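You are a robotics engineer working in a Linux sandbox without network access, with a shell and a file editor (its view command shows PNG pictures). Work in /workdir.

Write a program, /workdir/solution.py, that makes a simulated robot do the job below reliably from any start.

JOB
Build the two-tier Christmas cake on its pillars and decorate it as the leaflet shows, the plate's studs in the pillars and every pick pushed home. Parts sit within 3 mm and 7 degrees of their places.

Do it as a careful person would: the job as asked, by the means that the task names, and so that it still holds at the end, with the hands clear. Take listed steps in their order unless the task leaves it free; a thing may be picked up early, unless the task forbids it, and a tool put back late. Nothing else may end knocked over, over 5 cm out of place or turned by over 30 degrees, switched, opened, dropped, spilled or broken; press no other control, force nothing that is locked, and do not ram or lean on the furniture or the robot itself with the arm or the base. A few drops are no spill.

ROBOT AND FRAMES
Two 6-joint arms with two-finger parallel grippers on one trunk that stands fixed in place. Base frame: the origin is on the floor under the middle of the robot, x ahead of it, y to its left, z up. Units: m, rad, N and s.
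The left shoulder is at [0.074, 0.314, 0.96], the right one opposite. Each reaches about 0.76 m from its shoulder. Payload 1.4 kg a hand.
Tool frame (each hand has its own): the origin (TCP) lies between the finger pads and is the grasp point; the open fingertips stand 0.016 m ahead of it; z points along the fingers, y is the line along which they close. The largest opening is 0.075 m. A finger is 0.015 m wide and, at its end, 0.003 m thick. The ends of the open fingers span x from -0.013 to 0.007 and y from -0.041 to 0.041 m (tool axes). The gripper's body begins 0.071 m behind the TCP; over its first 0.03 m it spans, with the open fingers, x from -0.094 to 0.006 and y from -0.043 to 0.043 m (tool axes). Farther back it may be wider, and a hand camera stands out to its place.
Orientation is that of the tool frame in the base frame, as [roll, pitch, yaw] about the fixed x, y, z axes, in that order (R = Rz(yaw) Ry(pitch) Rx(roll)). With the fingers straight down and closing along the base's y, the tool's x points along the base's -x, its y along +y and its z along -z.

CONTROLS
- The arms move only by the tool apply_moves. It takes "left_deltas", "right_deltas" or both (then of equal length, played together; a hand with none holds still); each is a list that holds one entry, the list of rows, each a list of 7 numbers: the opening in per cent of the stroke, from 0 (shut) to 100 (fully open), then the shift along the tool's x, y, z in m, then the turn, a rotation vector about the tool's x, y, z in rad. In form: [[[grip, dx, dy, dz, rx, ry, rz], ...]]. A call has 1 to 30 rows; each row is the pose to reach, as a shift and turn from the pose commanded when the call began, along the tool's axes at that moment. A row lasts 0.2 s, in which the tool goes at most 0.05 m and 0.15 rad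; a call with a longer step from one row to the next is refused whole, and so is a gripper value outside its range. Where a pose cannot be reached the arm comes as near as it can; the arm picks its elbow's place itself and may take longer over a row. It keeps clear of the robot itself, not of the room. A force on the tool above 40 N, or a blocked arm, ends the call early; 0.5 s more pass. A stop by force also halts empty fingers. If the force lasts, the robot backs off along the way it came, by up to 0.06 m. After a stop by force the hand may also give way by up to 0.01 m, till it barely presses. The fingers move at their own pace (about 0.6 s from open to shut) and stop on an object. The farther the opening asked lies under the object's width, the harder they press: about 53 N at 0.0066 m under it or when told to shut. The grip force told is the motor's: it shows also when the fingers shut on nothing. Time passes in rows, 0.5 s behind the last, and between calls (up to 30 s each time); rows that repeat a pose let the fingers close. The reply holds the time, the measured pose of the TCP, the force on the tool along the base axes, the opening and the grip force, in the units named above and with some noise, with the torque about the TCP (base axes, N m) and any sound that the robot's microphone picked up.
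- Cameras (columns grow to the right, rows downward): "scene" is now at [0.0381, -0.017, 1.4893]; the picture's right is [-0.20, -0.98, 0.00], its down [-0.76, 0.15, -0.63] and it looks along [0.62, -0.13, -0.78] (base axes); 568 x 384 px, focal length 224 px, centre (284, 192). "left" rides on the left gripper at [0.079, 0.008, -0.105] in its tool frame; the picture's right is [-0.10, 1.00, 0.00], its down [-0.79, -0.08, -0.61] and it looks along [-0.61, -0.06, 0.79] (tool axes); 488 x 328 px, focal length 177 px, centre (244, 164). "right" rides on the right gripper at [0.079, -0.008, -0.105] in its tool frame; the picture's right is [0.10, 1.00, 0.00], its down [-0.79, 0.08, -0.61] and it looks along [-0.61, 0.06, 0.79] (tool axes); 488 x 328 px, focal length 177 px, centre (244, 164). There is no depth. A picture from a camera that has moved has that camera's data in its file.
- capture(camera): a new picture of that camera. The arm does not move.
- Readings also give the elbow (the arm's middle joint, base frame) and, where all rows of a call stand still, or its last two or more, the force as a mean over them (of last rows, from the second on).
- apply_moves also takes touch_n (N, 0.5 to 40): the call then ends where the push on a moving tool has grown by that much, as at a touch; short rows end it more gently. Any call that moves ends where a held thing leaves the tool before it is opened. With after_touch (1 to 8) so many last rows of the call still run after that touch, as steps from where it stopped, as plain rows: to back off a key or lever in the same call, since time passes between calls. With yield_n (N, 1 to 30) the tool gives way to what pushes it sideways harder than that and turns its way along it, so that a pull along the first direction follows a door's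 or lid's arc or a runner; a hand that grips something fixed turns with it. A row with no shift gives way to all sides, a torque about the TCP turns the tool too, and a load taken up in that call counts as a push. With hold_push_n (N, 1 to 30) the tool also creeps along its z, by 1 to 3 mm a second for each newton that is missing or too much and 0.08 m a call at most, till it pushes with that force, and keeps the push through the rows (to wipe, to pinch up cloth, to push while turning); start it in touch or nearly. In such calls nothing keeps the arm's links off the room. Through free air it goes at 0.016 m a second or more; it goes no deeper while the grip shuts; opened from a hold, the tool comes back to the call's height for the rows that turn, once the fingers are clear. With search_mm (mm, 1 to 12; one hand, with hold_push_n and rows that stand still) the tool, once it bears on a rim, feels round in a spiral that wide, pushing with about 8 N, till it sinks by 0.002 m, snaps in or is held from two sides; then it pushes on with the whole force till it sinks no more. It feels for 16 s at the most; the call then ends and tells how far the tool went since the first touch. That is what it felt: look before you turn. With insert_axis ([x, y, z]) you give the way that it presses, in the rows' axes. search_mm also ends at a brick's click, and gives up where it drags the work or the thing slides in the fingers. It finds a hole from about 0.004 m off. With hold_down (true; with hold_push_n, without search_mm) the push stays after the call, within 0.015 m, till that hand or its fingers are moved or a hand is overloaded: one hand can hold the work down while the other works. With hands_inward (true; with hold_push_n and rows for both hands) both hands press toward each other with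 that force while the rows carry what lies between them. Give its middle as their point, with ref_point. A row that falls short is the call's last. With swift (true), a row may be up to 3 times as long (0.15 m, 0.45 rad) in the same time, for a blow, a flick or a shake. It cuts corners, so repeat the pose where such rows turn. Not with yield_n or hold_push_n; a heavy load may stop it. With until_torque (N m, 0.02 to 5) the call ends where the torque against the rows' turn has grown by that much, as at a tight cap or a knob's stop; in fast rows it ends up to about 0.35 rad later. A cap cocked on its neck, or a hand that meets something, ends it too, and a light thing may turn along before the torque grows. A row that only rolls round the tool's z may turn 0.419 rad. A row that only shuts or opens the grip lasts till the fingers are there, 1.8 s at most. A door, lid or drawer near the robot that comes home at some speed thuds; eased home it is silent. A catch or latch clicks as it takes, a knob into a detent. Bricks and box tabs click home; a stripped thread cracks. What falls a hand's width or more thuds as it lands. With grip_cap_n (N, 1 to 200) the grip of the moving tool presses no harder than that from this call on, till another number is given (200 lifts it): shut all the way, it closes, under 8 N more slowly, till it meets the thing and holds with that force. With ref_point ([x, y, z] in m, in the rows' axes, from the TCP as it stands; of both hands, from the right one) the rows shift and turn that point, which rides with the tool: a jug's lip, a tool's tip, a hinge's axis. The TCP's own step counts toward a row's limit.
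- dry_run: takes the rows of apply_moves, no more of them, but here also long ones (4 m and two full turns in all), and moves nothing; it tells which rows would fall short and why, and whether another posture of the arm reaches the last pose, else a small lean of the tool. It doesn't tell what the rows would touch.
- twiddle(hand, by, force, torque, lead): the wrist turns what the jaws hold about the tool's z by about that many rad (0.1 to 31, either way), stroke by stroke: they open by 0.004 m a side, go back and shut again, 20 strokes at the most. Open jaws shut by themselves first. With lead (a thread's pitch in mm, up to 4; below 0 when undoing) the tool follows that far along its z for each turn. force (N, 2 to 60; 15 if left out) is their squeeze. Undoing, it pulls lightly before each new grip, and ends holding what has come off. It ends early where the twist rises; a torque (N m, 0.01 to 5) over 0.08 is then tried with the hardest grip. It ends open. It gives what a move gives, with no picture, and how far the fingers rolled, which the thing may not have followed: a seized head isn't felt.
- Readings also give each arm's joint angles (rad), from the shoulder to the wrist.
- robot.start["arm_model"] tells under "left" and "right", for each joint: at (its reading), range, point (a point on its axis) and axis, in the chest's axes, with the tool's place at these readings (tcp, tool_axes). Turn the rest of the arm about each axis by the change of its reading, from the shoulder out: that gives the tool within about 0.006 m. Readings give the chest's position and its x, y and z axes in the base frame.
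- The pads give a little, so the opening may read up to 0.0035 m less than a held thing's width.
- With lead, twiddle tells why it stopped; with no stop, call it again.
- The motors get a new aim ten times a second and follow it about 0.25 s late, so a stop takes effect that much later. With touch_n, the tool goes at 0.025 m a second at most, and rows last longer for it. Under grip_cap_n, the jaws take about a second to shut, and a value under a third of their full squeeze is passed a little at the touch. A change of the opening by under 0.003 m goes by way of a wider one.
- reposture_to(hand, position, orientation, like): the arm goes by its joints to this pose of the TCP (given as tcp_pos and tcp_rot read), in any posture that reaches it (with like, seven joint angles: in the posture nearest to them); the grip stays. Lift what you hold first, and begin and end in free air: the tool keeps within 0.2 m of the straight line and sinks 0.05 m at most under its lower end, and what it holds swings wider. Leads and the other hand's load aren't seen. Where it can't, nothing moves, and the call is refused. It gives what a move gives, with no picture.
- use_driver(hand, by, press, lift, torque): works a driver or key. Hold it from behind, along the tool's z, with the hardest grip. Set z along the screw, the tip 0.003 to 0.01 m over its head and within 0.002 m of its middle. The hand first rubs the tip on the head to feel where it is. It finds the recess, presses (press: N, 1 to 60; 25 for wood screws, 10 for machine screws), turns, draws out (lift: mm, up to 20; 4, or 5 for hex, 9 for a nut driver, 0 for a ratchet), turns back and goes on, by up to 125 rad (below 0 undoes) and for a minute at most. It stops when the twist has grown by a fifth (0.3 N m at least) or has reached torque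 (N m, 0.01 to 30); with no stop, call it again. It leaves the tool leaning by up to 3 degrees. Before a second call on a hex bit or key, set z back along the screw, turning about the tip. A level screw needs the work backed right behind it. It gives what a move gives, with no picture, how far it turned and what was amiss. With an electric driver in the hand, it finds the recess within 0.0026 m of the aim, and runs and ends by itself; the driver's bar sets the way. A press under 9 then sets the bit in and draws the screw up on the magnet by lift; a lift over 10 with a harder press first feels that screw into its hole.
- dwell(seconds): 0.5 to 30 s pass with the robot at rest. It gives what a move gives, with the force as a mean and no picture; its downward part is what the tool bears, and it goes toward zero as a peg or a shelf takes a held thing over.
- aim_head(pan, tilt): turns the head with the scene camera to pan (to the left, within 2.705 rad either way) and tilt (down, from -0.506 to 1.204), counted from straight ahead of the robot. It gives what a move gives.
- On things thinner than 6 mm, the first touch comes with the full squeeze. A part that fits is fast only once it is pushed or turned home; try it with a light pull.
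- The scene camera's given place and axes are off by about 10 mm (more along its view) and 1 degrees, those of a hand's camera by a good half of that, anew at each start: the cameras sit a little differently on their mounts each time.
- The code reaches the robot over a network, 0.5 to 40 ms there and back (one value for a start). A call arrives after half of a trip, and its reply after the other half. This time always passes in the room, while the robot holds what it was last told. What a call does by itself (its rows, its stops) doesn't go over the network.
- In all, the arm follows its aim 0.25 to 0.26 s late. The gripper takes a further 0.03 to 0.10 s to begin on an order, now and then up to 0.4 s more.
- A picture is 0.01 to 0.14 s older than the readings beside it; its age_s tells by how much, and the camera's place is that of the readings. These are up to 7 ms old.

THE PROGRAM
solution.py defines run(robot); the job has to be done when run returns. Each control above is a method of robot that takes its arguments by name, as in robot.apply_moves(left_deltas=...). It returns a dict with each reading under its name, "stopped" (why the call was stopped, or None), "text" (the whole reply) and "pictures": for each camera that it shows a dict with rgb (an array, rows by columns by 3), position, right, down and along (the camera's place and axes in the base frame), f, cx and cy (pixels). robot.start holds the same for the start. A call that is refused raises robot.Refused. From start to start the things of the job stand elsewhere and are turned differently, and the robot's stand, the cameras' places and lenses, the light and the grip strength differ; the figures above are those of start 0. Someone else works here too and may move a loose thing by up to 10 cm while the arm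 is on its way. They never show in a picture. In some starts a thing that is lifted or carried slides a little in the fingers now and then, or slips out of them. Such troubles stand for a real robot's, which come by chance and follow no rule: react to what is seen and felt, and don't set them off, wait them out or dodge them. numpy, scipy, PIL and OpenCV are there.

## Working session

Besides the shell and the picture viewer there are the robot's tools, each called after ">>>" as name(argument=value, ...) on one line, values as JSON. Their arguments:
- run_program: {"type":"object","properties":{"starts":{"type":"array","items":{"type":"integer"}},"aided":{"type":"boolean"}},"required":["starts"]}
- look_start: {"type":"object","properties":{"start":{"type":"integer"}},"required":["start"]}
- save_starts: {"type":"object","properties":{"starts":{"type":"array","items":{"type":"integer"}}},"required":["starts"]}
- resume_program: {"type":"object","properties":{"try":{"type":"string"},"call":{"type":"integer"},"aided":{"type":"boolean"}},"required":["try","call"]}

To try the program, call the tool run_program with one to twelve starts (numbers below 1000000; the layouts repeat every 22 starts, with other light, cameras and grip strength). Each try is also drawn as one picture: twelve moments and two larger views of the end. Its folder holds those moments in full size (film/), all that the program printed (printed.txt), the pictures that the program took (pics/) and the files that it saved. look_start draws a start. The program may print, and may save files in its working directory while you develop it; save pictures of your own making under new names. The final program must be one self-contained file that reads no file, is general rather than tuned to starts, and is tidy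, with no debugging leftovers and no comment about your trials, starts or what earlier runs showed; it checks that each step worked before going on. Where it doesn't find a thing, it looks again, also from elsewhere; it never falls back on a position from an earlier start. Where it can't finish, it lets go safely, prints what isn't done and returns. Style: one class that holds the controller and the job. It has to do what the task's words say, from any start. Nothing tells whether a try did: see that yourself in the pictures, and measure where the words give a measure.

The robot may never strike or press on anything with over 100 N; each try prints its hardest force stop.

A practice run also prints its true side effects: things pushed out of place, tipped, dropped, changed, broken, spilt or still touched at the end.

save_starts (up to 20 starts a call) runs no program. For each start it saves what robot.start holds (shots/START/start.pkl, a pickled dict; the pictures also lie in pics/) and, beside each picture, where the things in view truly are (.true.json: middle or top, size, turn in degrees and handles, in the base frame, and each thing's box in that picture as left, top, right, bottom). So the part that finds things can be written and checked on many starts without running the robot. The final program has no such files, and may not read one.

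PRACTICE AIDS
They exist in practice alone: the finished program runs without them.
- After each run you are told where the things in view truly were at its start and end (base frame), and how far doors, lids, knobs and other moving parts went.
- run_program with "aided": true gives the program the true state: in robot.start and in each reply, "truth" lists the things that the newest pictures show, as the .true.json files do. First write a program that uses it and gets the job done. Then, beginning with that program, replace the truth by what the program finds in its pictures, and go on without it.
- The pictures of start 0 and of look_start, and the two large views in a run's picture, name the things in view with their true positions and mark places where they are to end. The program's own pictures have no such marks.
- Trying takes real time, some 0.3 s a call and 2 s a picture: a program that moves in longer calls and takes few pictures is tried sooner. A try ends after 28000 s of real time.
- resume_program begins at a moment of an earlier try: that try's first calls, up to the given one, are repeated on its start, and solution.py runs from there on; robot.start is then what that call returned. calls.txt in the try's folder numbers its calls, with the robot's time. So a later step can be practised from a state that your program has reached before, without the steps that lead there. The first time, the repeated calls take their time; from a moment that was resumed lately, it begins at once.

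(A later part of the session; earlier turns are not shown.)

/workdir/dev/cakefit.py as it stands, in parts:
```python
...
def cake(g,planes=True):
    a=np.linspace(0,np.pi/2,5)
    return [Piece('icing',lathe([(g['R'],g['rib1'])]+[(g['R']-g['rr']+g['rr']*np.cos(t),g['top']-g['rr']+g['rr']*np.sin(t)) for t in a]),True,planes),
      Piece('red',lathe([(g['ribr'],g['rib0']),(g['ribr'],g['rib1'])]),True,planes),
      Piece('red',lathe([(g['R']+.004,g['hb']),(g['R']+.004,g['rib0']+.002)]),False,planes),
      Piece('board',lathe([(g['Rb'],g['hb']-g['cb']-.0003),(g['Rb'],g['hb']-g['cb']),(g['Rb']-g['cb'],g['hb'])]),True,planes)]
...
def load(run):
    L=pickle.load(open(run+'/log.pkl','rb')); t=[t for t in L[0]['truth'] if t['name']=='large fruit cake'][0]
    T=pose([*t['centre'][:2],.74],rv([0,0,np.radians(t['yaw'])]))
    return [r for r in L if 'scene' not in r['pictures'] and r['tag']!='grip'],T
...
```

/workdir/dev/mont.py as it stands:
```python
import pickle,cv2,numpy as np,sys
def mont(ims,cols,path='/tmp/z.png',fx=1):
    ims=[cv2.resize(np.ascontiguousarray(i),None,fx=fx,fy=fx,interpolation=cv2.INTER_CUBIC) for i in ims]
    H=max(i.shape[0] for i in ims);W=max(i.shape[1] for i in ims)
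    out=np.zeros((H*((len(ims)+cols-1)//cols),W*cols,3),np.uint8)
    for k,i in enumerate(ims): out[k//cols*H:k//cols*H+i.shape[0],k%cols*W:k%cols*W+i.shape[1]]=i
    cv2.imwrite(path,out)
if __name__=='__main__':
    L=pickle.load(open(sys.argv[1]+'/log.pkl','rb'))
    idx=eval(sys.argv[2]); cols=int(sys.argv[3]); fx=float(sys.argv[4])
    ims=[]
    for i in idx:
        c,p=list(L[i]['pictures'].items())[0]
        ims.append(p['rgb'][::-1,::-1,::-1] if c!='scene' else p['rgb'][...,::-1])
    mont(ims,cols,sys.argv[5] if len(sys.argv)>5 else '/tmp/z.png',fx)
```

View /tmp/z.png

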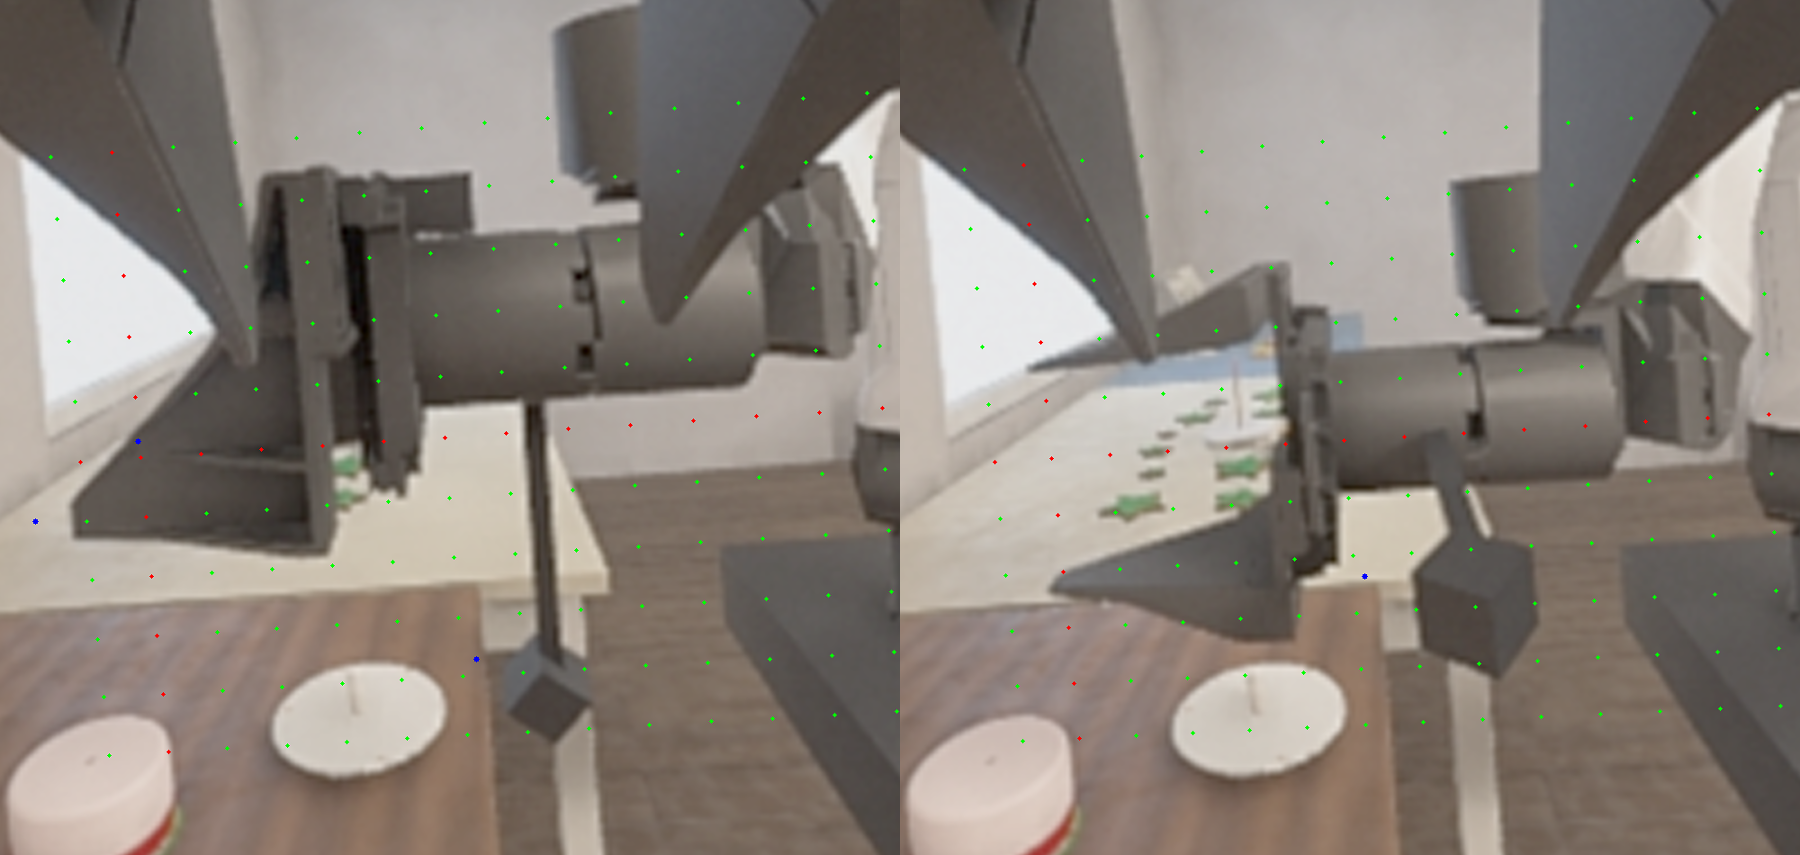

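```bash
cd /workdir; mkdir -p src; cat > src/a_geometry.py <<'E'
"""Builds and decorates the two-tier Christmas cake.

One Kalman filter holds the pose of every thing together with the errors of the joints and of the
camera mounts. It is fed by fitting the outlines of simple solid models to the pictures, so parts are
steered by where they are seen to be rather than by the arms' readings.
"""
from types import SimpleNamespace as Record

import cv2
import numpy as np
from scipy.ndimage import gaussian_filter1d
from scipy.spatial import ConvexHull
from scipy.spatial.transform import Rotation

MM = 0.001
DEG = np.pi / 180
UP = np.array([0.0, 0.0, 1.0])
HANDS = ("left", "right")
JOINTS = [0, 1, 3, 4, 5, 6]


# ---------------------------------------------------------------- poses

def rotation(vector):
    return cv2.Rodrigues(np.array(vector, float))[0]


def rotation_vector(matrix):
    return Rotation.from_matrix(matrix[:3, :3]).as_rotvec()


def pose(position=(0, 0, 0), turn=(0, 0, 0)):
    """A 4x4 pose from a position and a rotation vector or matrix."""
    T = np.eye(4)
    T[:3, :3] = turn if np.ndim(turn) == 2 else rotation(turn)
    T[:3, 3] = position
    return T


def upright(position, yaw=0.0):
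    return pose(position, yaw * UP)


def from_twist(twist):
    return pose(twist[:3], twist[3:6])


def to_twist(T):
    return np.r_[T[:3, 3], rotation_vector(T)]


def inverse(T):
    return pose(-T[:3, :3].T @ T[:3, 3], T[:3, :3].T)


def place(T, points):
    return np.asarray(points) @ T[:3, :3].T + T[:3, 3]


def shifted(T, shift):
    return pose(T[:3, 3] + shift, T[:3, :3])


def adjoint(T):
    """Carries a twist from the frame T to the frame that T is given in."""
    R = T[:3, :3]
    return np.block([[R, np.cross(T[:3, 3], R.T).T], [np.zeros((3, 3)), R]])


def yaw_of(T):
    return np.arctan2(T[1, 0], T[0, 0])


def lean_of(T):
    return np.arccos(np.clip(T[2, 2], -1, 1))


def wrap(angle, period=2 * np.pi):
    return (angle + period / 2) % period - period / 2


def polar(radius, angle, z=0.0):
    return np.array([radius * np.cos(angle), radius * np.sin(angle), z])


def ramp(x, zero, one):
    return np.clip((x - zero) / (one - zero), 0, 1)


def length(vectors):
    return np.linalg.norm(vectors, axis=-1)


def hand_axes(yaw, tilt, roll=0.0):
    """Fingers pointing along yaw, raised by tilt from straight down and rolled about themselves."""
    return rotation(yaw * UP) @ rotation([0, -tilt, 0]) @ np.diag([-1.0, 1, -1]) @ rotation(roll * UP)


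# ---------------------------------------------------------------- solids (sizes in mm)

def solid(colour, points, traced=True):
    """A convex solid; the outline of a traced one is looked for in the pictures."""
    points = np.asarray(points, float) * MM
    middle = (points.max(0) + points.min(0)) / 2
    planes = np.unique(np.round(ConvexHull(points).equations, 6), axis=0)
    return Record(colour=colour, points=points, planes=planes, traced=traced, middle=middle,
                  radius=length(points - middle).max())


def lathe(profile, at=(0, 0, 0)):
    radius, z = np.array(profile, float).T
    count = 48 if radius.max() > 30 else 16
    angles = np.arange(count) * 2 * np.pi / count
    radius = radius * (1 + np.pi ** 2 / (3 * count ** 2))
    rings = [np.outer(radius, np.cos(angles)), np.outer(radius, np.sin(angles)), np.outer(z, np.ones(count))]
    return np.stack(rings, -1).reshape(-1, 3) + at


def ball(radius, at):
    angles = np.linspace(0.15, np.pi - 0.15, 9)
    return lathe(1.01 * radius * np.c_[np.sin(angles), np.cos(angles)], at)


def box(xs, ys, zs):
    return np.array([(x, y, z) for x in xs for y in ys for z in zs], float)


def spot(radius, at):
    return lathe([(radius, 0.0), (radius, 0.05)], at)


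def turned(points, vector):
    return np.asarray(points, float) @ rotation(vector).T


def drum(radius, bottom, top, rounding):
    angles = np.linspace(0, np.pi / 2, 4)
    shoulder = np.c_[radius - rounding * (1 - np.cos(angles)), top - rounding * (1 - np.sin(angles))]
    return lathe([(radius, bottom), *shoulder])
E
cat > src/c_pictures.py <<'E'


# ---------------------------------------------------------------- pictures

def likeness(colour, rgb):
    """How well pixels match one of the colours of the job, from 0 to 1."""
    red, green, blue = np.moveaxis(rgb + 2, -1, 0)
    warm, yellow = (red - green) / (red + green), (green - blue) / (green + blue)
    bright = np.maximum(red, green)
    if colour in ("icing", "white", "board"):
        return ramp(warm, 0.17, 0.12) * ramp(warm, -0.08, -0.04) * ramp(yellow, 0.17, 0.11) * ramp(bright, 55, 80)
    if colour == "red":
        return ramp(warm - 0.5 * yellow, 0.2, 0.32) * ramp(bright, 35, 55)
    if colour == "green":
        return ramp(warm, -0.06, -0.18)
    if colour == "gold":
        return ramp(yellow, 0.34, 0.46) * ramp(warm, 0, 0.05) * ramp(warm, 0.36, 0.3) * ramp(bright, 40, 60)
    if colour == "wood":
        return ramp(yellow - warm, 0.0, 0.04) * ramp(yellow, 0.1, 0.15) * ramp(yellow, 0.5, 0.42) * ramp(warm, 0.04, 0.08)
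    if colour == "table":
        return ramp(warm, 0.1, 0.14) * ramp(warm, 0.34, 0.28) * ramp(yellow, 0.06, 0.1) * ramp(yellow, 0.4, 0.32)
    return ramp(bright, 120, 85) * ramp(warm, 0.2, 0.14) * ramp(warm, -0.12, -0.06)


def border(colours, inner, outer):
    """How much pairs of pixels look like the inside and outside of an outline; axis 0 goes with colours."""
    score = ramp(length(inner - outer), 4, 40)
    for colour in set(colours):
        rows = colours == colour
        a, b = inner[rows], outer[rows]
        lighter = (a.sum(-1) + 5) / (b.sum(-1) + 5)
        if colour == "hole":
            score[rows] *= ramp(lighter, 0.97, 0.88) * likeness("icing", b)
        elif colour == "dot":
            score[rows] *= ramp((a[..., 2] + 2) / (a[..., 0] + 2) - (b[..., 2] + 2) / (b[..., 0] + 2), -0.04, -0.15)
        elif colour in ("wood", "table"):
            score[rows] *= likeness(colour, a) * ramp(lighter, 1.0, 1.15)
        else:
            score[rows] *= likeness(colour, a) * (1 - 0.5 * likeness(colour, b))
    return score


def pixels(view, points):
    return points[..., :2] / np.maximum(points[..., 2:], MM) * view.focal + view.centre


def rays(view, uv):
    directions = np.c_[(uv - view.centre) / view.focal, np.ones(len(uv))]
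    return directions / length(directions)[:, None]


def sample(view, uv, method=cv2.INTER_CUBIC):
    return cv2.remap(view.image, uv.astype("f4"), None, method, borderMode=cv2.BORDER_REPLICATE)


def in_view(view, uv, margin=3):
    return ((uv > margin) & (uv < np.array(view.image.shape[1::-1]) - 1 - margin)).all(-1)


def cast(directions, scene):
    """Distance and colour of what camera rays meet first; scene lists (solids, pose before the camera)."""
    nearest, colours = np.full(len(directions), np.inf), np.full(len(directions), "", "U8")
    for solids, T in scene:
        eye, local = inverse(T)[:3, 3], directions @ T[:3, :3]
        for body in solids:
            to_middle = body.middle - eye
            along = local @ to_middle
            rows = np.flatnonzero((to_middle @ to_middle - along ** 2 < body.radius ** 2) & (along > -body.radius))
            if len(rows):
                rate = local[rows] @ body.planes[:, :3].T + 1e-12
                meets = -(body.planes[:, :3] @ eye + body.planes[:, 3]) / rate
                enters = np.where(rate < 0, meets, 0).max(1)
                hit = (enters < np.where(rate > 0, meets, np.inf).min(1)) & (enters < nearest[rows])
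                nearest[rows[hit]], colours[rows[hit]] = enters[hit], body.colour
    return nearest, colours


def outline(view, solids, T, others):
    """Points along the visible outline of a thing, in its own frame, with their normals in the picture."""
    found = [np.zeros((0, 7))]
    for index, body in enumerate(solids):
        seen = place(T, body.points)
        if not body.traced or seen[:, 2].min() < 5 * MM:
            continue
        uv = pixels(view, seen)
        first = cv2.convexHull(uv.astype("f4"), returnPoints=False)[:, 0]
        second = np.roll(first, -1)
        sides = uv[second] - uv[first]
        spans = length(sides) + 1e-9
        ends = np.r_[0, np.cumsum(spans)]
        count = int(np.clip(ends[-1] / 2.5, 6, 260))
        marks = (np.arange(count) + 0.5) * ends[-1] / count
        k = np.searchsorted(ends, marks) - 1
        share = (marks - ends[k]) / spans[k]
        near, far = (1 - share) / seen[first[k], 2], share / seen[second[k], 2]
        points = (body.points[first[k]].T * near + body.points[second[k]].T * far) / (near + far)
        depth = np.full(count, abs(cv2.contourArea(uv[first].astype("f4"))) / ends[-1] * 1.5)
        found.append(np.c_[points.T, sides[k, 1] / spans[k], -sides[k, 0] / spans[k], np.full(count, index), depth])
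    found = np.vstack(found)
    found = found[in_view(view, pixels(view, place(T, found[:, :3])))]
    seen = place(T, found[:, :3])
    uv, normals, distance = pixels(view, seen), found[:, 3:5], length(seen)
    colours = np.array([solids[int(index)].colour for index in found[:, 5]], "U8")
    inward, outward = rays(view, uv - np.minimum(found[:, 6:], 1.0) * normals), rays(view, uv + 1.5 * normals)
    own_inner, inner_colour = cast(inward, [(solids, T)])
    own_outer, outer_colour = cast(outward, [(solids, T)])
    blocked = cast(np.vstack([inward, outward]), others)[0].reshape(2, -1).min(0)
    keep = ((inner_colour == colours) & (outer_colour != colours) & (blocked > distance - 6 * MM)
            & (np.minimum(own_inner, own_outer) > distance - 25 * MM))
    return Record(points=found[keep, :3], normals=normals[keep], colours=colours[keep], depths=found[keep, 6],
                  solids=found[keep, 5].astype(int))


def find_edges(view, uv, line, reach):
    """The offset along each normal to the best edge within reach, and the trust in it."""
    steps = np.arange(-reach - 3, reach + 3.01, 0.5)
    probes = uv[:, None] + steps[:, None] * line.normals[:, None]
    tangents = line.normals[:, None, ::-1] * [1, -1]
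    profile = sum(sample(view, probes + side * tangents) for side in (-0.8, 0, 0.8)) / 3
    slope = length(gaussian_filter1d(profile, 1.3, axis=1, order=1))
    peaks = (slope >= np.roll(slope, 1, 1)) & (slope > np.roll(slope, -1, 1)) & (abs(steps) <= reach)
    fitness = border(line.colours, np.roll(profile, 3, 1), np.roll(profile, -3, 1)) * peaks * in_view(view, probes, 2)
    rows = np.arange(len(uv))
    best = np.clip((fitness * np.exp(-0.5 * (steps / reach) ** 2)).argmax(1), 1, len(steps) - 2)
    before, peak, after = (slope[rows, best + side] for side in (-1, 0, 1))
    fraction = np.clip((before - after) / np.minimum(before - 2 * peak + after, -1e-6), -1, 1)
    return steps[best] + 0.25 * fraction, ramp(fitness[rows, best], 0.03, 0.4)


def pixel_motion(view, T, points):
    """How the pixels of a thing's points move with a twist of the thing."""
    seen = place(T, points)
    lens = np.zeros((len(points), 2, 3))
    lens[:, 0, 0] = lens[:, 1, 1] = 1
    lens[:, :, 2] = -seen[:, :2] / seen[:, 2:]
    linear = (lens * view.focal / seen[:, 2, None, None]) @ T[:3, :3]
    return np.concatenate([linear, np.cross(points[:, None], linear)], 2)


def search_outline(view, line, T, spread):
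    """The likeliest twist of a thing under a wide prior, by repeated sampling about the best guesses."""
    random = np.random.default_rng(0)
    rows = random.permutation(len(line.points))[:90]
    uv, motion = pixels(view, place(T, line.points[rows])), pixel_motion(view, T, line.points[rows])
    normals, root = line.normals[rows, None], np.linalg.cholesky(spread)
    guesses = random.normal(size=(2000, 6)) * 1.3
    for _ in range(5):
        moves = (motion @ root @ guesses.T).transpose(0, 2, 1)
        scatter = np.median((moves * normals).sum(2).std(1))
        gap = np.clip(np.minimum(0.6 * scatter, line.depths[rows]), 1.2, 8)[:, None, None] * normals
        inner, outer = (sample(view, uv[:, None] + moves + side * gap, cv2.INTER_LINEAR) for side in (-1, 1))
        fitness = border(line.colours[rows], inner, outer).mean(0) - 0.008 * (guesses ** 2).sum(1)
        best = guesses[np.argsort(-fitness)[:15]]
        noise = random.multivariate_normal(np.zeros(6), 0.5 * np.cov(best.T), 600)
        guesses = np.vstack([best, best[random.integers(15, size=600)] + noise])
    return root @ best[:4].mean(0)


def fit_outline(view, solids, T, others, spread):
    """Fits a thing expected at T before the camera, with the twist covariance spread, to the picture."""
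    line = outline(view, solids, T, others)
    if len(line.points) < 8:
        return None
    across = np.einsum("ni,nij->nj", line.normals, pixel_motion(view, T, line.points))
    unsure = np.percentile(np.sqrt(((across @ spread) * across).sum(1)), 80)
    twist = np.r_[search_outline(view, line, T, spread) if unsure > 1.3 else np.zeros(6), 0.0]
    prior = np.zeros((7, 7))
    prior[:6, :6], prior[6, 6] = np.linalg.inv(spread), 1 / 0.15 ** 2  # the last unknown is the blur's bias
    for reach in (4.0, 2.5, 2.0) if unsure > 1.3 else (2.5, 2.0):
        guess = T @ from_twist(twist)
        if unsure > 1.3:
            line = outline(view, solids, guess, others)
            if len(line.points) < 8:
                return None
        uv = pixels(view, place(guess, line.points))
        offsets, trust = find_edges(view, uv, line, reach)
        slopes = np.einsum("ni,nij->nj", line.normals, pixel_motion(view, guess, line.points))
        slopes = np.c_[slopes, np.ones(len(uv))]
        measured = offsets + slopes[:, :6] @ twist[:6]
        for scale in (reach / 2, reach / 3, reach / 4, reach / 4):
            misses = measured - slopes @ twist
            weights = trust / (1 + (misses / scale) ** 2) ** 1.5 / 0.5 ** 2
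            information = slopes.T @ (slopes * weights[:, None])
            twist = np.linalg.solve(information + prior, slopes.T @ (weights * measured))
    agrees = trust * (abs(measured - slopes @ twist) < 0.8)
    return Record(twist=twist[:6], spread=np.linalg.inv(information + prior)[:6, :6], support=agrees.mean(),
                  count=len(agrees), surprise=np.sqrt(twist[:6] @ prior[:6, :6] @ twist[:6]), line=line,
                  edges=uv + offsets[:, None] * line.normals, agrees=agrees)
E
cat > dev/models.py <<'E'
G=dict(cR=90,ctop=87,crr=5,crib=36,cribR=90.4,cRb=115,chb=11.3,rp=52.4,rh=69.4,hp=6.5,hs=2.7,hpz=0.,hsz=0.,
 sR=47,stop=60,srr=5,srib=26,sribR=47.4,srib0=9,
 pR=68,pz0=12,pz1=16,pch=1,pegR=5.5,pegtop=47,pegch=1.5,dotr=60,dotR=3,
 spR=5.5,spL=75,fR=11,fz=3,fR2=8,fz2=12,colR=7.8,colR2=7,capz0=54,capz1=59,capR=10,captop=69,
 t0=16,t0z=0,t0r=8,t1=12.5,t1z=18,t1r=5,t2=8,t2z=35,ttop=52,t2r=.3,
 bR=5,br=5.5,bz=9,lf0=4,lf1=12,lfw=6,lf2=19,lz=2.5,
 kz=27,kR=20,kr1=14.5,kw=5,kr0=8,kw0=2,kt=2.5,kcR=6,kcz=3,
 bx=90,by=105,bz1=36,
 )
for i,(z,xf,xb,yi,yo) in enumerate([(16,7,-7,0,1.5),(0,7,-20,0,6),(-20,7,-38,1,16),(-40,7,-55,2.5,26),(-52,7,-62,3,29)]):
    G.update({f'z{i}':z,f'xf{i}':xf,f'xb{i}':xb,f'yi{i}':yi,f'yo{i}':yo,f'yb{i}':yi})
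def models(g):
    g=Record(**g); M={}
    third=np.arange(3)*120*DEG
    M['cake']=[solid('icing',drum(g.cR,g.crib,g.ctop,g.crr)),solid('red',lathe([(g.cribR,18),(g.cribR,g.crib)])),
        solid('red',lathe([(94,11),(94,20)]),False),solid('board',lathe([(g.cRb,g.chb-.5),(g.cRb,g.chb)]))]
    M['cake']+=[solid('hole',spot(g.hp,polar(g.rp,a+90*DEG,g.ctop+g.hpz))) for a in third]+[solid('hole',spot(g.hs,polar(g.rh,a+30*DEG,g.ctop+g.hsz))) for a in third]+[solid('hole',spot(g.hs,[0,0,g.ctop+g.hsz]))]
    M['small']=[solid('icing',drum(g.sR,g.srib,g.stop,g.srr)),solid('red',lathe([(g.sribR,6),(g.sribR,g.srib)])),solid('red',lathe([(50,0),(50,g.srib0)]),False),solid('hole',spot(g.hs,[0,0,g.stop]))]
    M['plate']=[solid('white',lathe([(g.pR-g.pch,g.pz0),(g.pR,g.pz0+g.pch),(g.pR,g.pz1-g.pch),(g.pR-g.pch,g.pz1)])),
        solid('icing',lathe([(g.pegR,g.pz1),(g.pegR,g.pegtop-2*g.pegch),(g.pegR-g.pegch,g.pegtop)]))]+[solid('dot',spot(g.dotR,polar(g.dotr,a,g.pz1))) for a in third]
    M['pillar']=[solid('white',lathe([(g.spR-2,-g.spL),(g.spR,-g.spL+4),(g.spR,0)])),solid('white',lathe([(g.fR,0),(g.fR,g.fz),(g.fR2,g.fz2)])),
        solid('white',lathe([(g.colR,g.fz2),(g.colR2,g.capz0)])),solid('white',lathe([(g.colR2,g.capz0),(g.capR,g.capz1),(g.capR,g.captop)]))]
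    M['tree']=[solid('green',lathe([(g.t0,g.t0z),(g.t0r,g.t1z)])),solid('green',lathe([(g.t1,g.t1z),(g.t1r,g.t2z)])),solid('green',lathe([(g.t2,g.t2z),(g.t2r,g.ttop)]))]
    M['holly']=[solid('red',ball(g.bR,polar(g.br,a+60*DEG,g.bz))) for a in third]+[solid('green',turned([(x,y,z) for x,y in[(0,0),(g.lf0,3),(g.lf0,-3),(g.lf1,g.lfw),(g.lf1,-g.lfw),(g.lf2,0)] for z in(0,g.lz)],a*UP)) for a in third]
    M['flake']=[solid('gold',turned([(x,y,z) for x,z in[(0,0),(g.kw0,g.kr0),(-g.kw0,g.kr0),(g.kw,g.kr1),(-g.kw,g.kr1),(0,g.kR)] for y in(-g.kt,g.kt)],[0,a,0])+[0,0,g.kz]) for a in np.arange(6)*60*DEG]+[solid('gold',lathe([(g.kcR,0),(g.kcR,g.kcz)]))]
    M['block']=[solid('wood',box((-g.bx,g.bx),(-g.by,g.by),(g.bz1-.1,g.bz1)))]
    M['table']=[solid('table',box((0,30),(-450,450),(-.1,0))),solid('table',box((20,400),(-550,550),(-.1,0)),False)]
    d=vars(g); st=[[(d[f'xf{i}'],d[f'yi{i}'],d[f'z{i}']),(d[f'xf{i}'],d[f'yo{i}'],d[f'z{i}']),(d[f'xb{i}'],d[f'yb{i}'],d[f'z{i}']),(d[f'xb{i}'],d[f'yb{i}']+1.5,d[f'z{i}'])] for i in range(5)]
    M['finger']=[st[i]+st[i+1] for i in range(4)]
    return M
def hand_solids(M,op):
    out=[solid('dark',(np.array(p,float)+[0,op/2/MM,0])*[1,sg,1]) for sg in(-1,1) for p in M['finger']]
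    return out+[solid('dark',box((-94,8),(-op/2/MM-30,op/2/MM+30),(-85,-48)),False)]
E
python3 - <<'E'
import pickle
for r in('004_start5','007_start3','007_start13'):
    L=pickle.load(open(f'/workdir/runs/{r}/log.pkl','rb')); print(r,len(L),L[0].keys(),[ (t['name'],t['yaw']) for t in L[0]['truth']], list(L[0]['pictures'].values())[0].keys())
E
```

```text
004_start5 19 dict_keys(['stopped', 'text', 'taken', 'truth', 'pictures', 'tag', 'cmd']) [('large fruit cake', -108.0), ('cake pillar', -85.0), ('holly pick', -85.0), ('cake pillar', -85.0), ('holly pick', -45.0), ('cake pillar', -85.0), ('holly pick', -5.0), ('sugar fir tree', -85.0), ('separator plate', -98.0), ('small fruit cake', -74.0), ('snowflake topper', -85.0), ('two-tier fruitcake leaflet', -76.0), ('pillar block', -85.0)] dict_keys(['position', 'right', 'down', 'along', 'f', 'cx', 'cy', 'age_s', 'rgb'])
007_start3 79 dict_keys(['stopped', 'text', 'taken', 'truth', 'pictures', 'tag', 'read', 'cmd']) [('large fruit cake', -107.0), ('cake pillar', -109.0), ('holly pick', -109.0), ('cake pillar', -109.0), ('holly pick', -69.0), ('cake pillar', -109.0), ('holly pick', -29.0), ('sugar fir tree', -109.0), ('separator plate', -106.0), ('small fruit cake', -128.0), ('snowflake topper', -109.0), ('pillar block', -109.0)] dict_keys(['position', 'right', 'down', 'along', 'f', 'cx', 'cy', 'age_s', 'rgb'])
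007_start13 79 dict_keys(['stopped', 'text', 'taken', 'truth', 'pictures', 'tag', 'read', 'cmd']) [('large fruit cake', -112.0), ('cake pillar', -90.0), ('holly pick', -90.0), ('cake pillar', -90.0), ('holly pick', -50.0), ('cake pillar', -90.0), ('holly pick', -10.0), ('sugar fir tree', -90.0), ('separator plate', -55.0), ('small fruit cake', -98.0), ('snowflake topper', -90.0), ('pillar block', -90.0)] dict_keys(['position', 'right', 'down', 'along', 'f', 'cx', 'cy', 'age_s', 'rgb'])
```

```bash
cd /workdir; cat > src/d_filter.py <<'E'


class CakeBuilder:
    """The estimate of the scene, the control of the arms and the job."""

    def __init__(self, robot):
        self.robot = robot
        self.things = {}
        self.covariance = np.zeros((0, 0))
        self.arms = {hand: self.make_arm(hand) for hand in HANDS}
        self.add("head", None, pose(), np.zeros(6))
        self.add("scene camera", "head", pose(), spread((8, 8, 12), 1.0))
        for hand, arm in self.arms.items():
            self.add(hand, None, pose(), np.r_[JOINT_ERROR, JOINT_PLAY])
            self.add(hand + " camera", hand, arm.mount, spread((5, 5, 7), 0.7))
        self.take_reading(robot.start)

    # ------------------------------------------------------------ arms

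    def make_arm(self, hand):
        start = self.robot.start
        model, chest = start["arm_model"][hand], pose(start["chest position"], np.transpose(start["chest axes"]))
        axes = np.array(model["axis"])[JOINTS] @ chest[:3, :3].T
        tool = pose(model["tcp"], Rotation.from_matrix(np.transpose(model["tool_axes"])).as_matrix())
        read = self.read_pose(start, hand)
        return Record(home=np.array(model["at"])[JOINTS], limits=np.array(model["range"])[JOINTS], tool=chest @ tool,
                      points=place(chest, np.array(model["point"])[JOINTS]), axes=axes / length(axes)[:, None],
                      mount=inverse(read) @ self.camera_pose(start["pictures"][hand]), command=read, grip=100.0,
                      joints=np.array(start[hand + "_joint angles"])[JOINTS], errors=np.zeros(12), opening=None)

    @staticmethod
    def read_pose(reply, hand):
        return pose(reply[hand + "_tcp_pos"], Rotation.from_euler("xyz", reply[hand + "_tcp_rot"]).as_matrix())

    @staticmethod
    def camera_pose(picture):
        axes = np.c_[picture["right"], picture["down"], picture["along"]]
        return pose(picture["position"], Rotation.from_matrix(axes).as_matrix())

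    def chain(self, hand, joints):
        """The tool's pose at these joint angles, and each joint's point and axis."""
        arm, T, points, axes = self.arms[hand], np.eye(4), [], []
        for point, axis, angle in zip(arm.points, arm.axes, joints - arm.home):
            points.append(place(T, point))
            axes.append(T[:3, :3] @ axis)
            R = rotation(axis * angle)
            T = T @ pose(point - R @ point, R)
        return T @ arm.tool, np.array(points), np.array(axes)

    def solve(self, hand, goal, joints):
        """Joint angles near the given ones that bring the tool to goal, and the distance left."""
        limits = self.arms[hand].limits
        for _ in range(40):
            T, points, axes = self.chain(hand, joints)
            miss = np.r_[goal[:3, 3] - T[:3, 3], 0.3 * rotation_vector(goal @ inverse(T))]
            if length(miss) < 1e-5:
                break
            slopes = np.vstack([np.cross(axes, T[:3, 3] - points).T, 0.3 * axes.T])
            step = np.linalg.solve(slopes.T @ slopes + 1e-5 * np.eye(6), slopes.T @ miss)
            joints = np.clip(joints + step * min(1, 0.4 / abs(step).max()), *limits.T)
        return joints, length(miss)

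    def joint_error(self, hand):
        return self.arms[hand].errors.reshape(2, 6).sum(0)

    def take_reading(self, reply):
        self.reading = reply
        for hand, arm in self.arms.items():
            self.note_pose(hand, self.read_pose(reply, hand), np.array(reply[hand + "_joint angles"])[JOINTS])
            if reply[hand + "_opening"] != arm.opening:
                arm.opening = reply[hand + "_opening"]
                self.things[hand].solids = hand_solids(arm.opening / MM)

    def note_pose(self, hand, read, near):
        """Follows the arm's readings; the play in a joint is drawn anew as far as that joint has moved."""
        arm = self.arms[hand]
        joints = self.solve(hand, read, near)[0]
        kept = np.exp(-np.maximum(abs(joints - arm.joints) - 0.001, 0) / 0.02)
        arm.joints = joints
        arm.errors[6:] *= kept
        rows = self.things[hand].rows[6:]
        self.covariance[rows] *= kept[:, None]
        self.covariance[:, rows] *= kept
        self.covariance[rows, rows] += (1 - kept ** 2) * JOINT_PLAY ** 2

    # ------------------------------------------------------------ the filter

    def add(self, name, parent, T, sigmas, solids=()):
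        rows = len(self.covariance) + np.arange(len(sigmas))
        self.covariance = np.pad(self.covariance, (0, len(sigmas)))
        self.things[name] = Record(rows=rows, solids=solids)
        self.reset(name, parent, T, sigmas)

    def reset(self, name, parent, T, sigmas):
        """Forgets what was known of a thing and takes it to be at T on parent."""
        thing = self.things[name]
        thing.parent, thing.T = parent, T
        self.covariance[thing.rows] = self.covariance[:, thing.rows] = 0
        self.loosen(name, sigmas)

    def loosen(self, name, sigmas):
        rows = self.things[name].rows
        self.covariance[rows, rows] += np.square(sigmas)

    def world(self, name):
        if name is None:
            return np.eye(4)
        if name in HANDS:
            return self.chain(name, self.arms[name].joints + self.joint_error(name))[0]
        return self.world(self.things[name].parent) @ self.things[name].T

    def sensitivity(self, name):
        """How a thing's twist in the base frame depends on the filter's state."""
        if name is None:
            return np.zeros((6, len(self.covariance)))
        thing = self.things[name]
        slopes = self.sensitivity(thing.parent)
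        if name in HANDS:
            _, points, axes = self.chain(name, self.arms[name].joints + self.joint_error(name))
            slopes[:, thing.rows] = np.tile(np.vstack([np.cross(points, axes).T, axes.T]), 2)
        else:
            slopes[:, thing.rows] = adjoint(self.world(name))
        return slopes

    def relative(self, name, other):
        """How a thing's twist against another, in its own frame, depends on the filter's state."""
        return adjoint(inverse(self.world(name))) @ (self.sensitivity(name) - self.sensitivity(other))

    def attach(self, name, parent):
        """From now on the thing moves with parent."""
        thing = self.things[name]
        change = np.eye(len(self.covariance))
        change[thing.rows] = self.relative(name, parent)
        self.covariance = change @ self.covariance @ change.T
        thing.parent, thing.T = parent, inverse(self.world(parent)) @ self.world(name)

    def correct(self, slopes, before, twist, after):
        """Takes in that a twist (slopes times the state) went from spread before to this mean and spread."""
        gain = self.covariance @ slopes.T @ np.linalg.inv(before)
        self.covariance -= gain @ (before - after) @ gain.T
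        self.covariance = (self.covariance + self.covariance.T) / 2
        step = gain @ twist
        for name, thing in self.things.items():
            if name in HANDS:
                self.arms[name].errors += step[thing.rows]
            else:
                thing.T = thing.T @ from_twist(step[thing.rows])

    # ------------------------------------------------------------ seeing

    def make_view(self, camera, picture):
        T = self.camera_pose(picture)
        if camera == "scene":
            self.things["head"].T = T
        else:
            self.note_pose(camera, T @ inverse(self.arms[camera].mount), self.arms[camera].joints)
        return Record(camera=camera + " camera", image=picture["rgb"].astype("f4"), focal=picture["f"],
                      centre=np.array([picture["cx"], picture["cy"]]) - 0.5)

    def fit(self, view, name):
        """Fits a thing's outline about its expected pose; None if it should not show in this view."""
        to_camera = inverse(self.world(view.camera))
        others = [(thing.solids, to_camera @ self.world(other)) for other, thing in self.things.items()
                  if other != name and thing.solids]
        slopes = self.relative(name, view.camera)
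        before = slopes @ self.covariance @ slopes.T + np.diag(MODEL_ERROR ** 2)
        result = fit_outline(view, self.things[name].solids, to_camera @ self.world(name), others, before)
        if result:
            result.slopes, result.before = slopes, before
        return result

    def observe(self, view, name):
        """True if the thing was found and taken in, False if it is missing, None if it cannot be told."""
        result = self.fit(view, name)
        if result is None:
            return None
        if result.support < 0.35 or result.surprise > 7:
            return False
        self.correct(result.slopes, result.before, result.twist, result.spread)
        return True
E
cat > src/b_const_dev.py <<'E'

def spread(millimetres, degrees):
    """Standard deviations of a twist."""
    return np.r_[np.ones(3) * millimetres * MM, np.ones(3) * degrees * DEG]
JOINT_ERROR = np.array([0.02, 0.02, 0.02, 0.03, 0.03, 0.04])
JOINT_PLAY = np.full(6, 0.003)
MODEL_ERROR = spread(0.15, 0.15)
E
cat > dev/replay.py <<'E'
import sys,pickle,json,time,os; sys.path.insert(0,'dev')
from mont import mont
for f in('src/a_geometry.py','src/b_const_dev.py','src/c_pictures.py','dev/models.py','src/d_filter.py'): exec(compile(open(f).read(),f,'exec'))
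np.set_printoptions(precision=4,suppress=True,linewidth=200)
if os.path.exists('dev/G.json'): G.update(json.load(open('dev/G.json')))
M=models(G); _hs=hand_solids
def hand_solids(op): return _hs(M,op*MM)
NAMES={'large fruit cake':'cake','separator plate':'plate','small fruit cake':'small','pillar block':'block','cake pillar':'pillar','holly pick':'holly','sugar fir tree':'tree','snowflake topper':'flake'}
def setup(start,truth):
    b=CakeBuilder(Record(start=start)); n={}
    for t in sorted(truth,key=lambda t:t['name']!='pillar block'):
        k=NAMES.get(t['name'])
        if not k: continue
        n[k]=n.get(k,0)+1; name=k+(str(n[k]) if k in('pillar','holly') else '')
        if k in('cake','plate','small','block'):
            b.add(name,None,upright([*t['centre'][:2],.74],t['yaw']*DEG),spread((.3,.3,.05),(.01,.01,0 if k=='small' else .3)),M[k])
        else:
            T=upright([*t['centre'][:2],.82 if k=='pillar' else .776],t['yaw']*DEG)
            if k=='holly': T=T@pose([-.0025,0,0])
            b.add(name,'block',inverse(b.world('block'))@T,spread((1.5,1.5,.05),(.7,.7,1 if k in('holly','flake') else 0)),M[k])
    return b
def draw(b,view,fits={},k=3,flip=True):
    im=cv2.resize((255*(view.image/255)**.8)[...,::-1].astype('u1'),None,fx=k,fy=k,interpolation=cv2.INTER_CUBIC)
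    C=inverse(b.world(view.camera))
    for name,t in b.things.items():
        if not t.solids: continue
        others=[(x.solids,C@b.world(o)) for o,x in b.things.items() if o!=name and x.solids]
        l=outline(view,t.solids,C@b.world(name),others)
        for u in pixels(view,place(C@b.world(name),l.points)): cv2.circle(im,tuple(((u+.5)*k).astype(int)),1,(255,0,0),-1)
    for name,f in fits.items():
        if f is not None:
            for u,a in zip(f.edges,f.agrees):
                if a>.3: cv2.circle(im,tuple(((u+.5)*k).astype(int)),1,(0,255,0),-1)
    return im[::-1,::-1] if flip and view.camera!='scene camera' else im
def replay(run,start,idx=None,verbose=True):
    L=pickle.load(open(f'runs/{run}/log.pkl','rb')); st=pickle.load(open(f'shots/{start}/start.pkl','rb'))
    truth=json.load(open(f'shots/{start}/pics/000_scene.true.json'))['things']
    b=setup(st,truth)
    for i,r in enumerate(L):
        if idx is not None and i not in idx: continue
        cam,p=list(r['pictures'].items())[0]
        if 'read' in r: b.take_reading(r['read'])
        v=b.make_view(cam,p); fits={}; s=''; t0=time.time()
        for name in ([cam] if cam!='scene' else [])+['cake','block','small','plate','tree','flake','holly1','holly2','holly3','pillar1','pillar2','pillar3']:
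            if name not in b.things: continue
            f=b.fit(v,name)
            if f is None: continue
            ok=f.support>.35 and f.surprise<7
            s+=f' {name}:{f.count}/{f.support:.2f}/{f.surprise:.1f}'+('' if ok else '!')
            if ok: b.correct(f.slopes,f.before,f.twist,f.spread); fits[name]=f
        if verbose: print(i,cam,'%.1fs'%(time.time()-t0),s)
        yield b,i,v,fits
if __name__=='__main__':
    ims=[]; show=eval(sys.argv[3])
    for b,i,v,fits in replay(sys.argv[1],int(sys.argv[2])):
        if i in show: ims.append(draw(b,v,fits)[150:,200:1250])
    mont(ims,2,'/tmp/z.png',.9)
E
python3 dev/replay.py 004_start5 5 "[5,11,15,17]"
```

```text
0 right 0.1s  right:173/0.64/6.0
1 right 0.0s  right:172/0.67/2.7
2 right 0.0s  right:173/0.56/2.0
3 right 0.0s  right:175/0.59/1.7
4 right 0.2s  right:175/0.67/1.8 cake:308/0.97/5.9 block:129/0.79/1.7 small:78/0.49/1.5 tree:32/0.91/1.0 flake:32/0.61/0.9 holly1:39/0.29/1.1! holly2:41/0.35/1.2! holly3:42/0.34/2.4! pillar1:50/0.78/1.1 pillar2:51/0.88/0.9 pillar3:50/0.86/0.6
5 right 0.2s  right:175/0.69/1.4 cake:351/0.91/7.2! block:110/0.95/3.9 small:24/0.03/0.8! tree:31/0.94/1.9 flake:39/0.58/0.9 holly2:20/0.53/1.9 holly3:52/0.28/1.2! pillar1:55/0.71/0.5 pillar2:57/0.85/1.7 pillar3:68/0.76/1.3
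6 right 0.1s  right:175/0.64/1.2 cake:126/0.87/4.1 small:105/0.45/3.0
7 right 0.1s  right:175/0.68/1.1 small:168/0.86/4.7
8 right 0.1s  right:149/0.59/0.9 small:157/0.33/5.6!
9 right 0.1s  right:175/0.64/1.0 cake:90/0.98/3.4 small:51/0.60/3.0 plate:187/0.60/6.2
10 right 0.1s  right:175/0.62/1.4 cake:21/0.39/2.0 small:43/0.20/2.7! plate:225/0.35/7.5!
11 right 0.2s  right:175/0.62/1.2 small:99/0.47/5.1 plate:249/0.19/1.9!
12 right 0.1s  right:174/0.49/0.8 cake:13/0.16/0.3! small:74/0.17/1.0! plate:246/0.36/4.8
13 left 0.2s  left:145/0.68/4.8 cake:182/0.95/2.4 block:165/0.95/2.1 small:50/0.56/1.8 plate:17/0.59/1.7 tree:32/0.94/1.8 flake:32/0.50/0.8 holly1:46/0.14/0.5! holly2:43/0.19/0.5! holly3:41/0.23/0.6! pillar1:24/0.92/0.4 pillar2:50/0.90/0.8 pillar3:48/0.92/0.9
14 left 0.2s  left:140/0.61/2.7 cake:187/0.83/1.9 block:160/0.98/3.1 small:27/0.74/0.7 tree:18/1.00/0.4 flake:51/0.58/0.8 holly1:63/0.17/1.2! holly2:57/0.20/1.7! holly3:47/0.23/0.8! pillar2:8/0.75/0.5
15 left 0.3s  left:142/0.73/2.5 cake:241/0.80/5.3 block:138/0.33/2.1! tree:65/0.08/1.0! flake:74/0.51/3.7 holly1:82/0.21/2.4! holly2:87/0.24/1.1! holly3:77/0.25/1.6! pillar1:54/0.31/2.7! pillar2:73/0.57/4.5 pillar3:60/0.65/1.5
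16 left 0.3s  left:143/0.35/1.2! cake:171/0.79/5.7 block:198/0.62/1.8 tree:65/0.38/3.1 flake:83/0.38/3.1 holly1:132/0.26/2.8! holly2:89/0.29/2.4! holly3:90/0.36/1.2 pillar1:55/0.40/1.4 pillar2:76/0.70/1.7 pillar3:48/0.66/0.8
17 left 0.1s  left:138/0.40/1.3 cake:74/0.83/1.2 tree:38/0.53/2.5 flake:91/0.28/2.3! pillar1:118/0.72/3.4 pillar2:112/0.92/2.2 pillar3:98/0.79/1.8
18 left 0.1s  left:139/0.69/2.2 cake:39/0.93/3.8 pillar1:71/0.62/1.9 pillar2:87/0.62/2.5 pillar3:98/0.73/1.7
```

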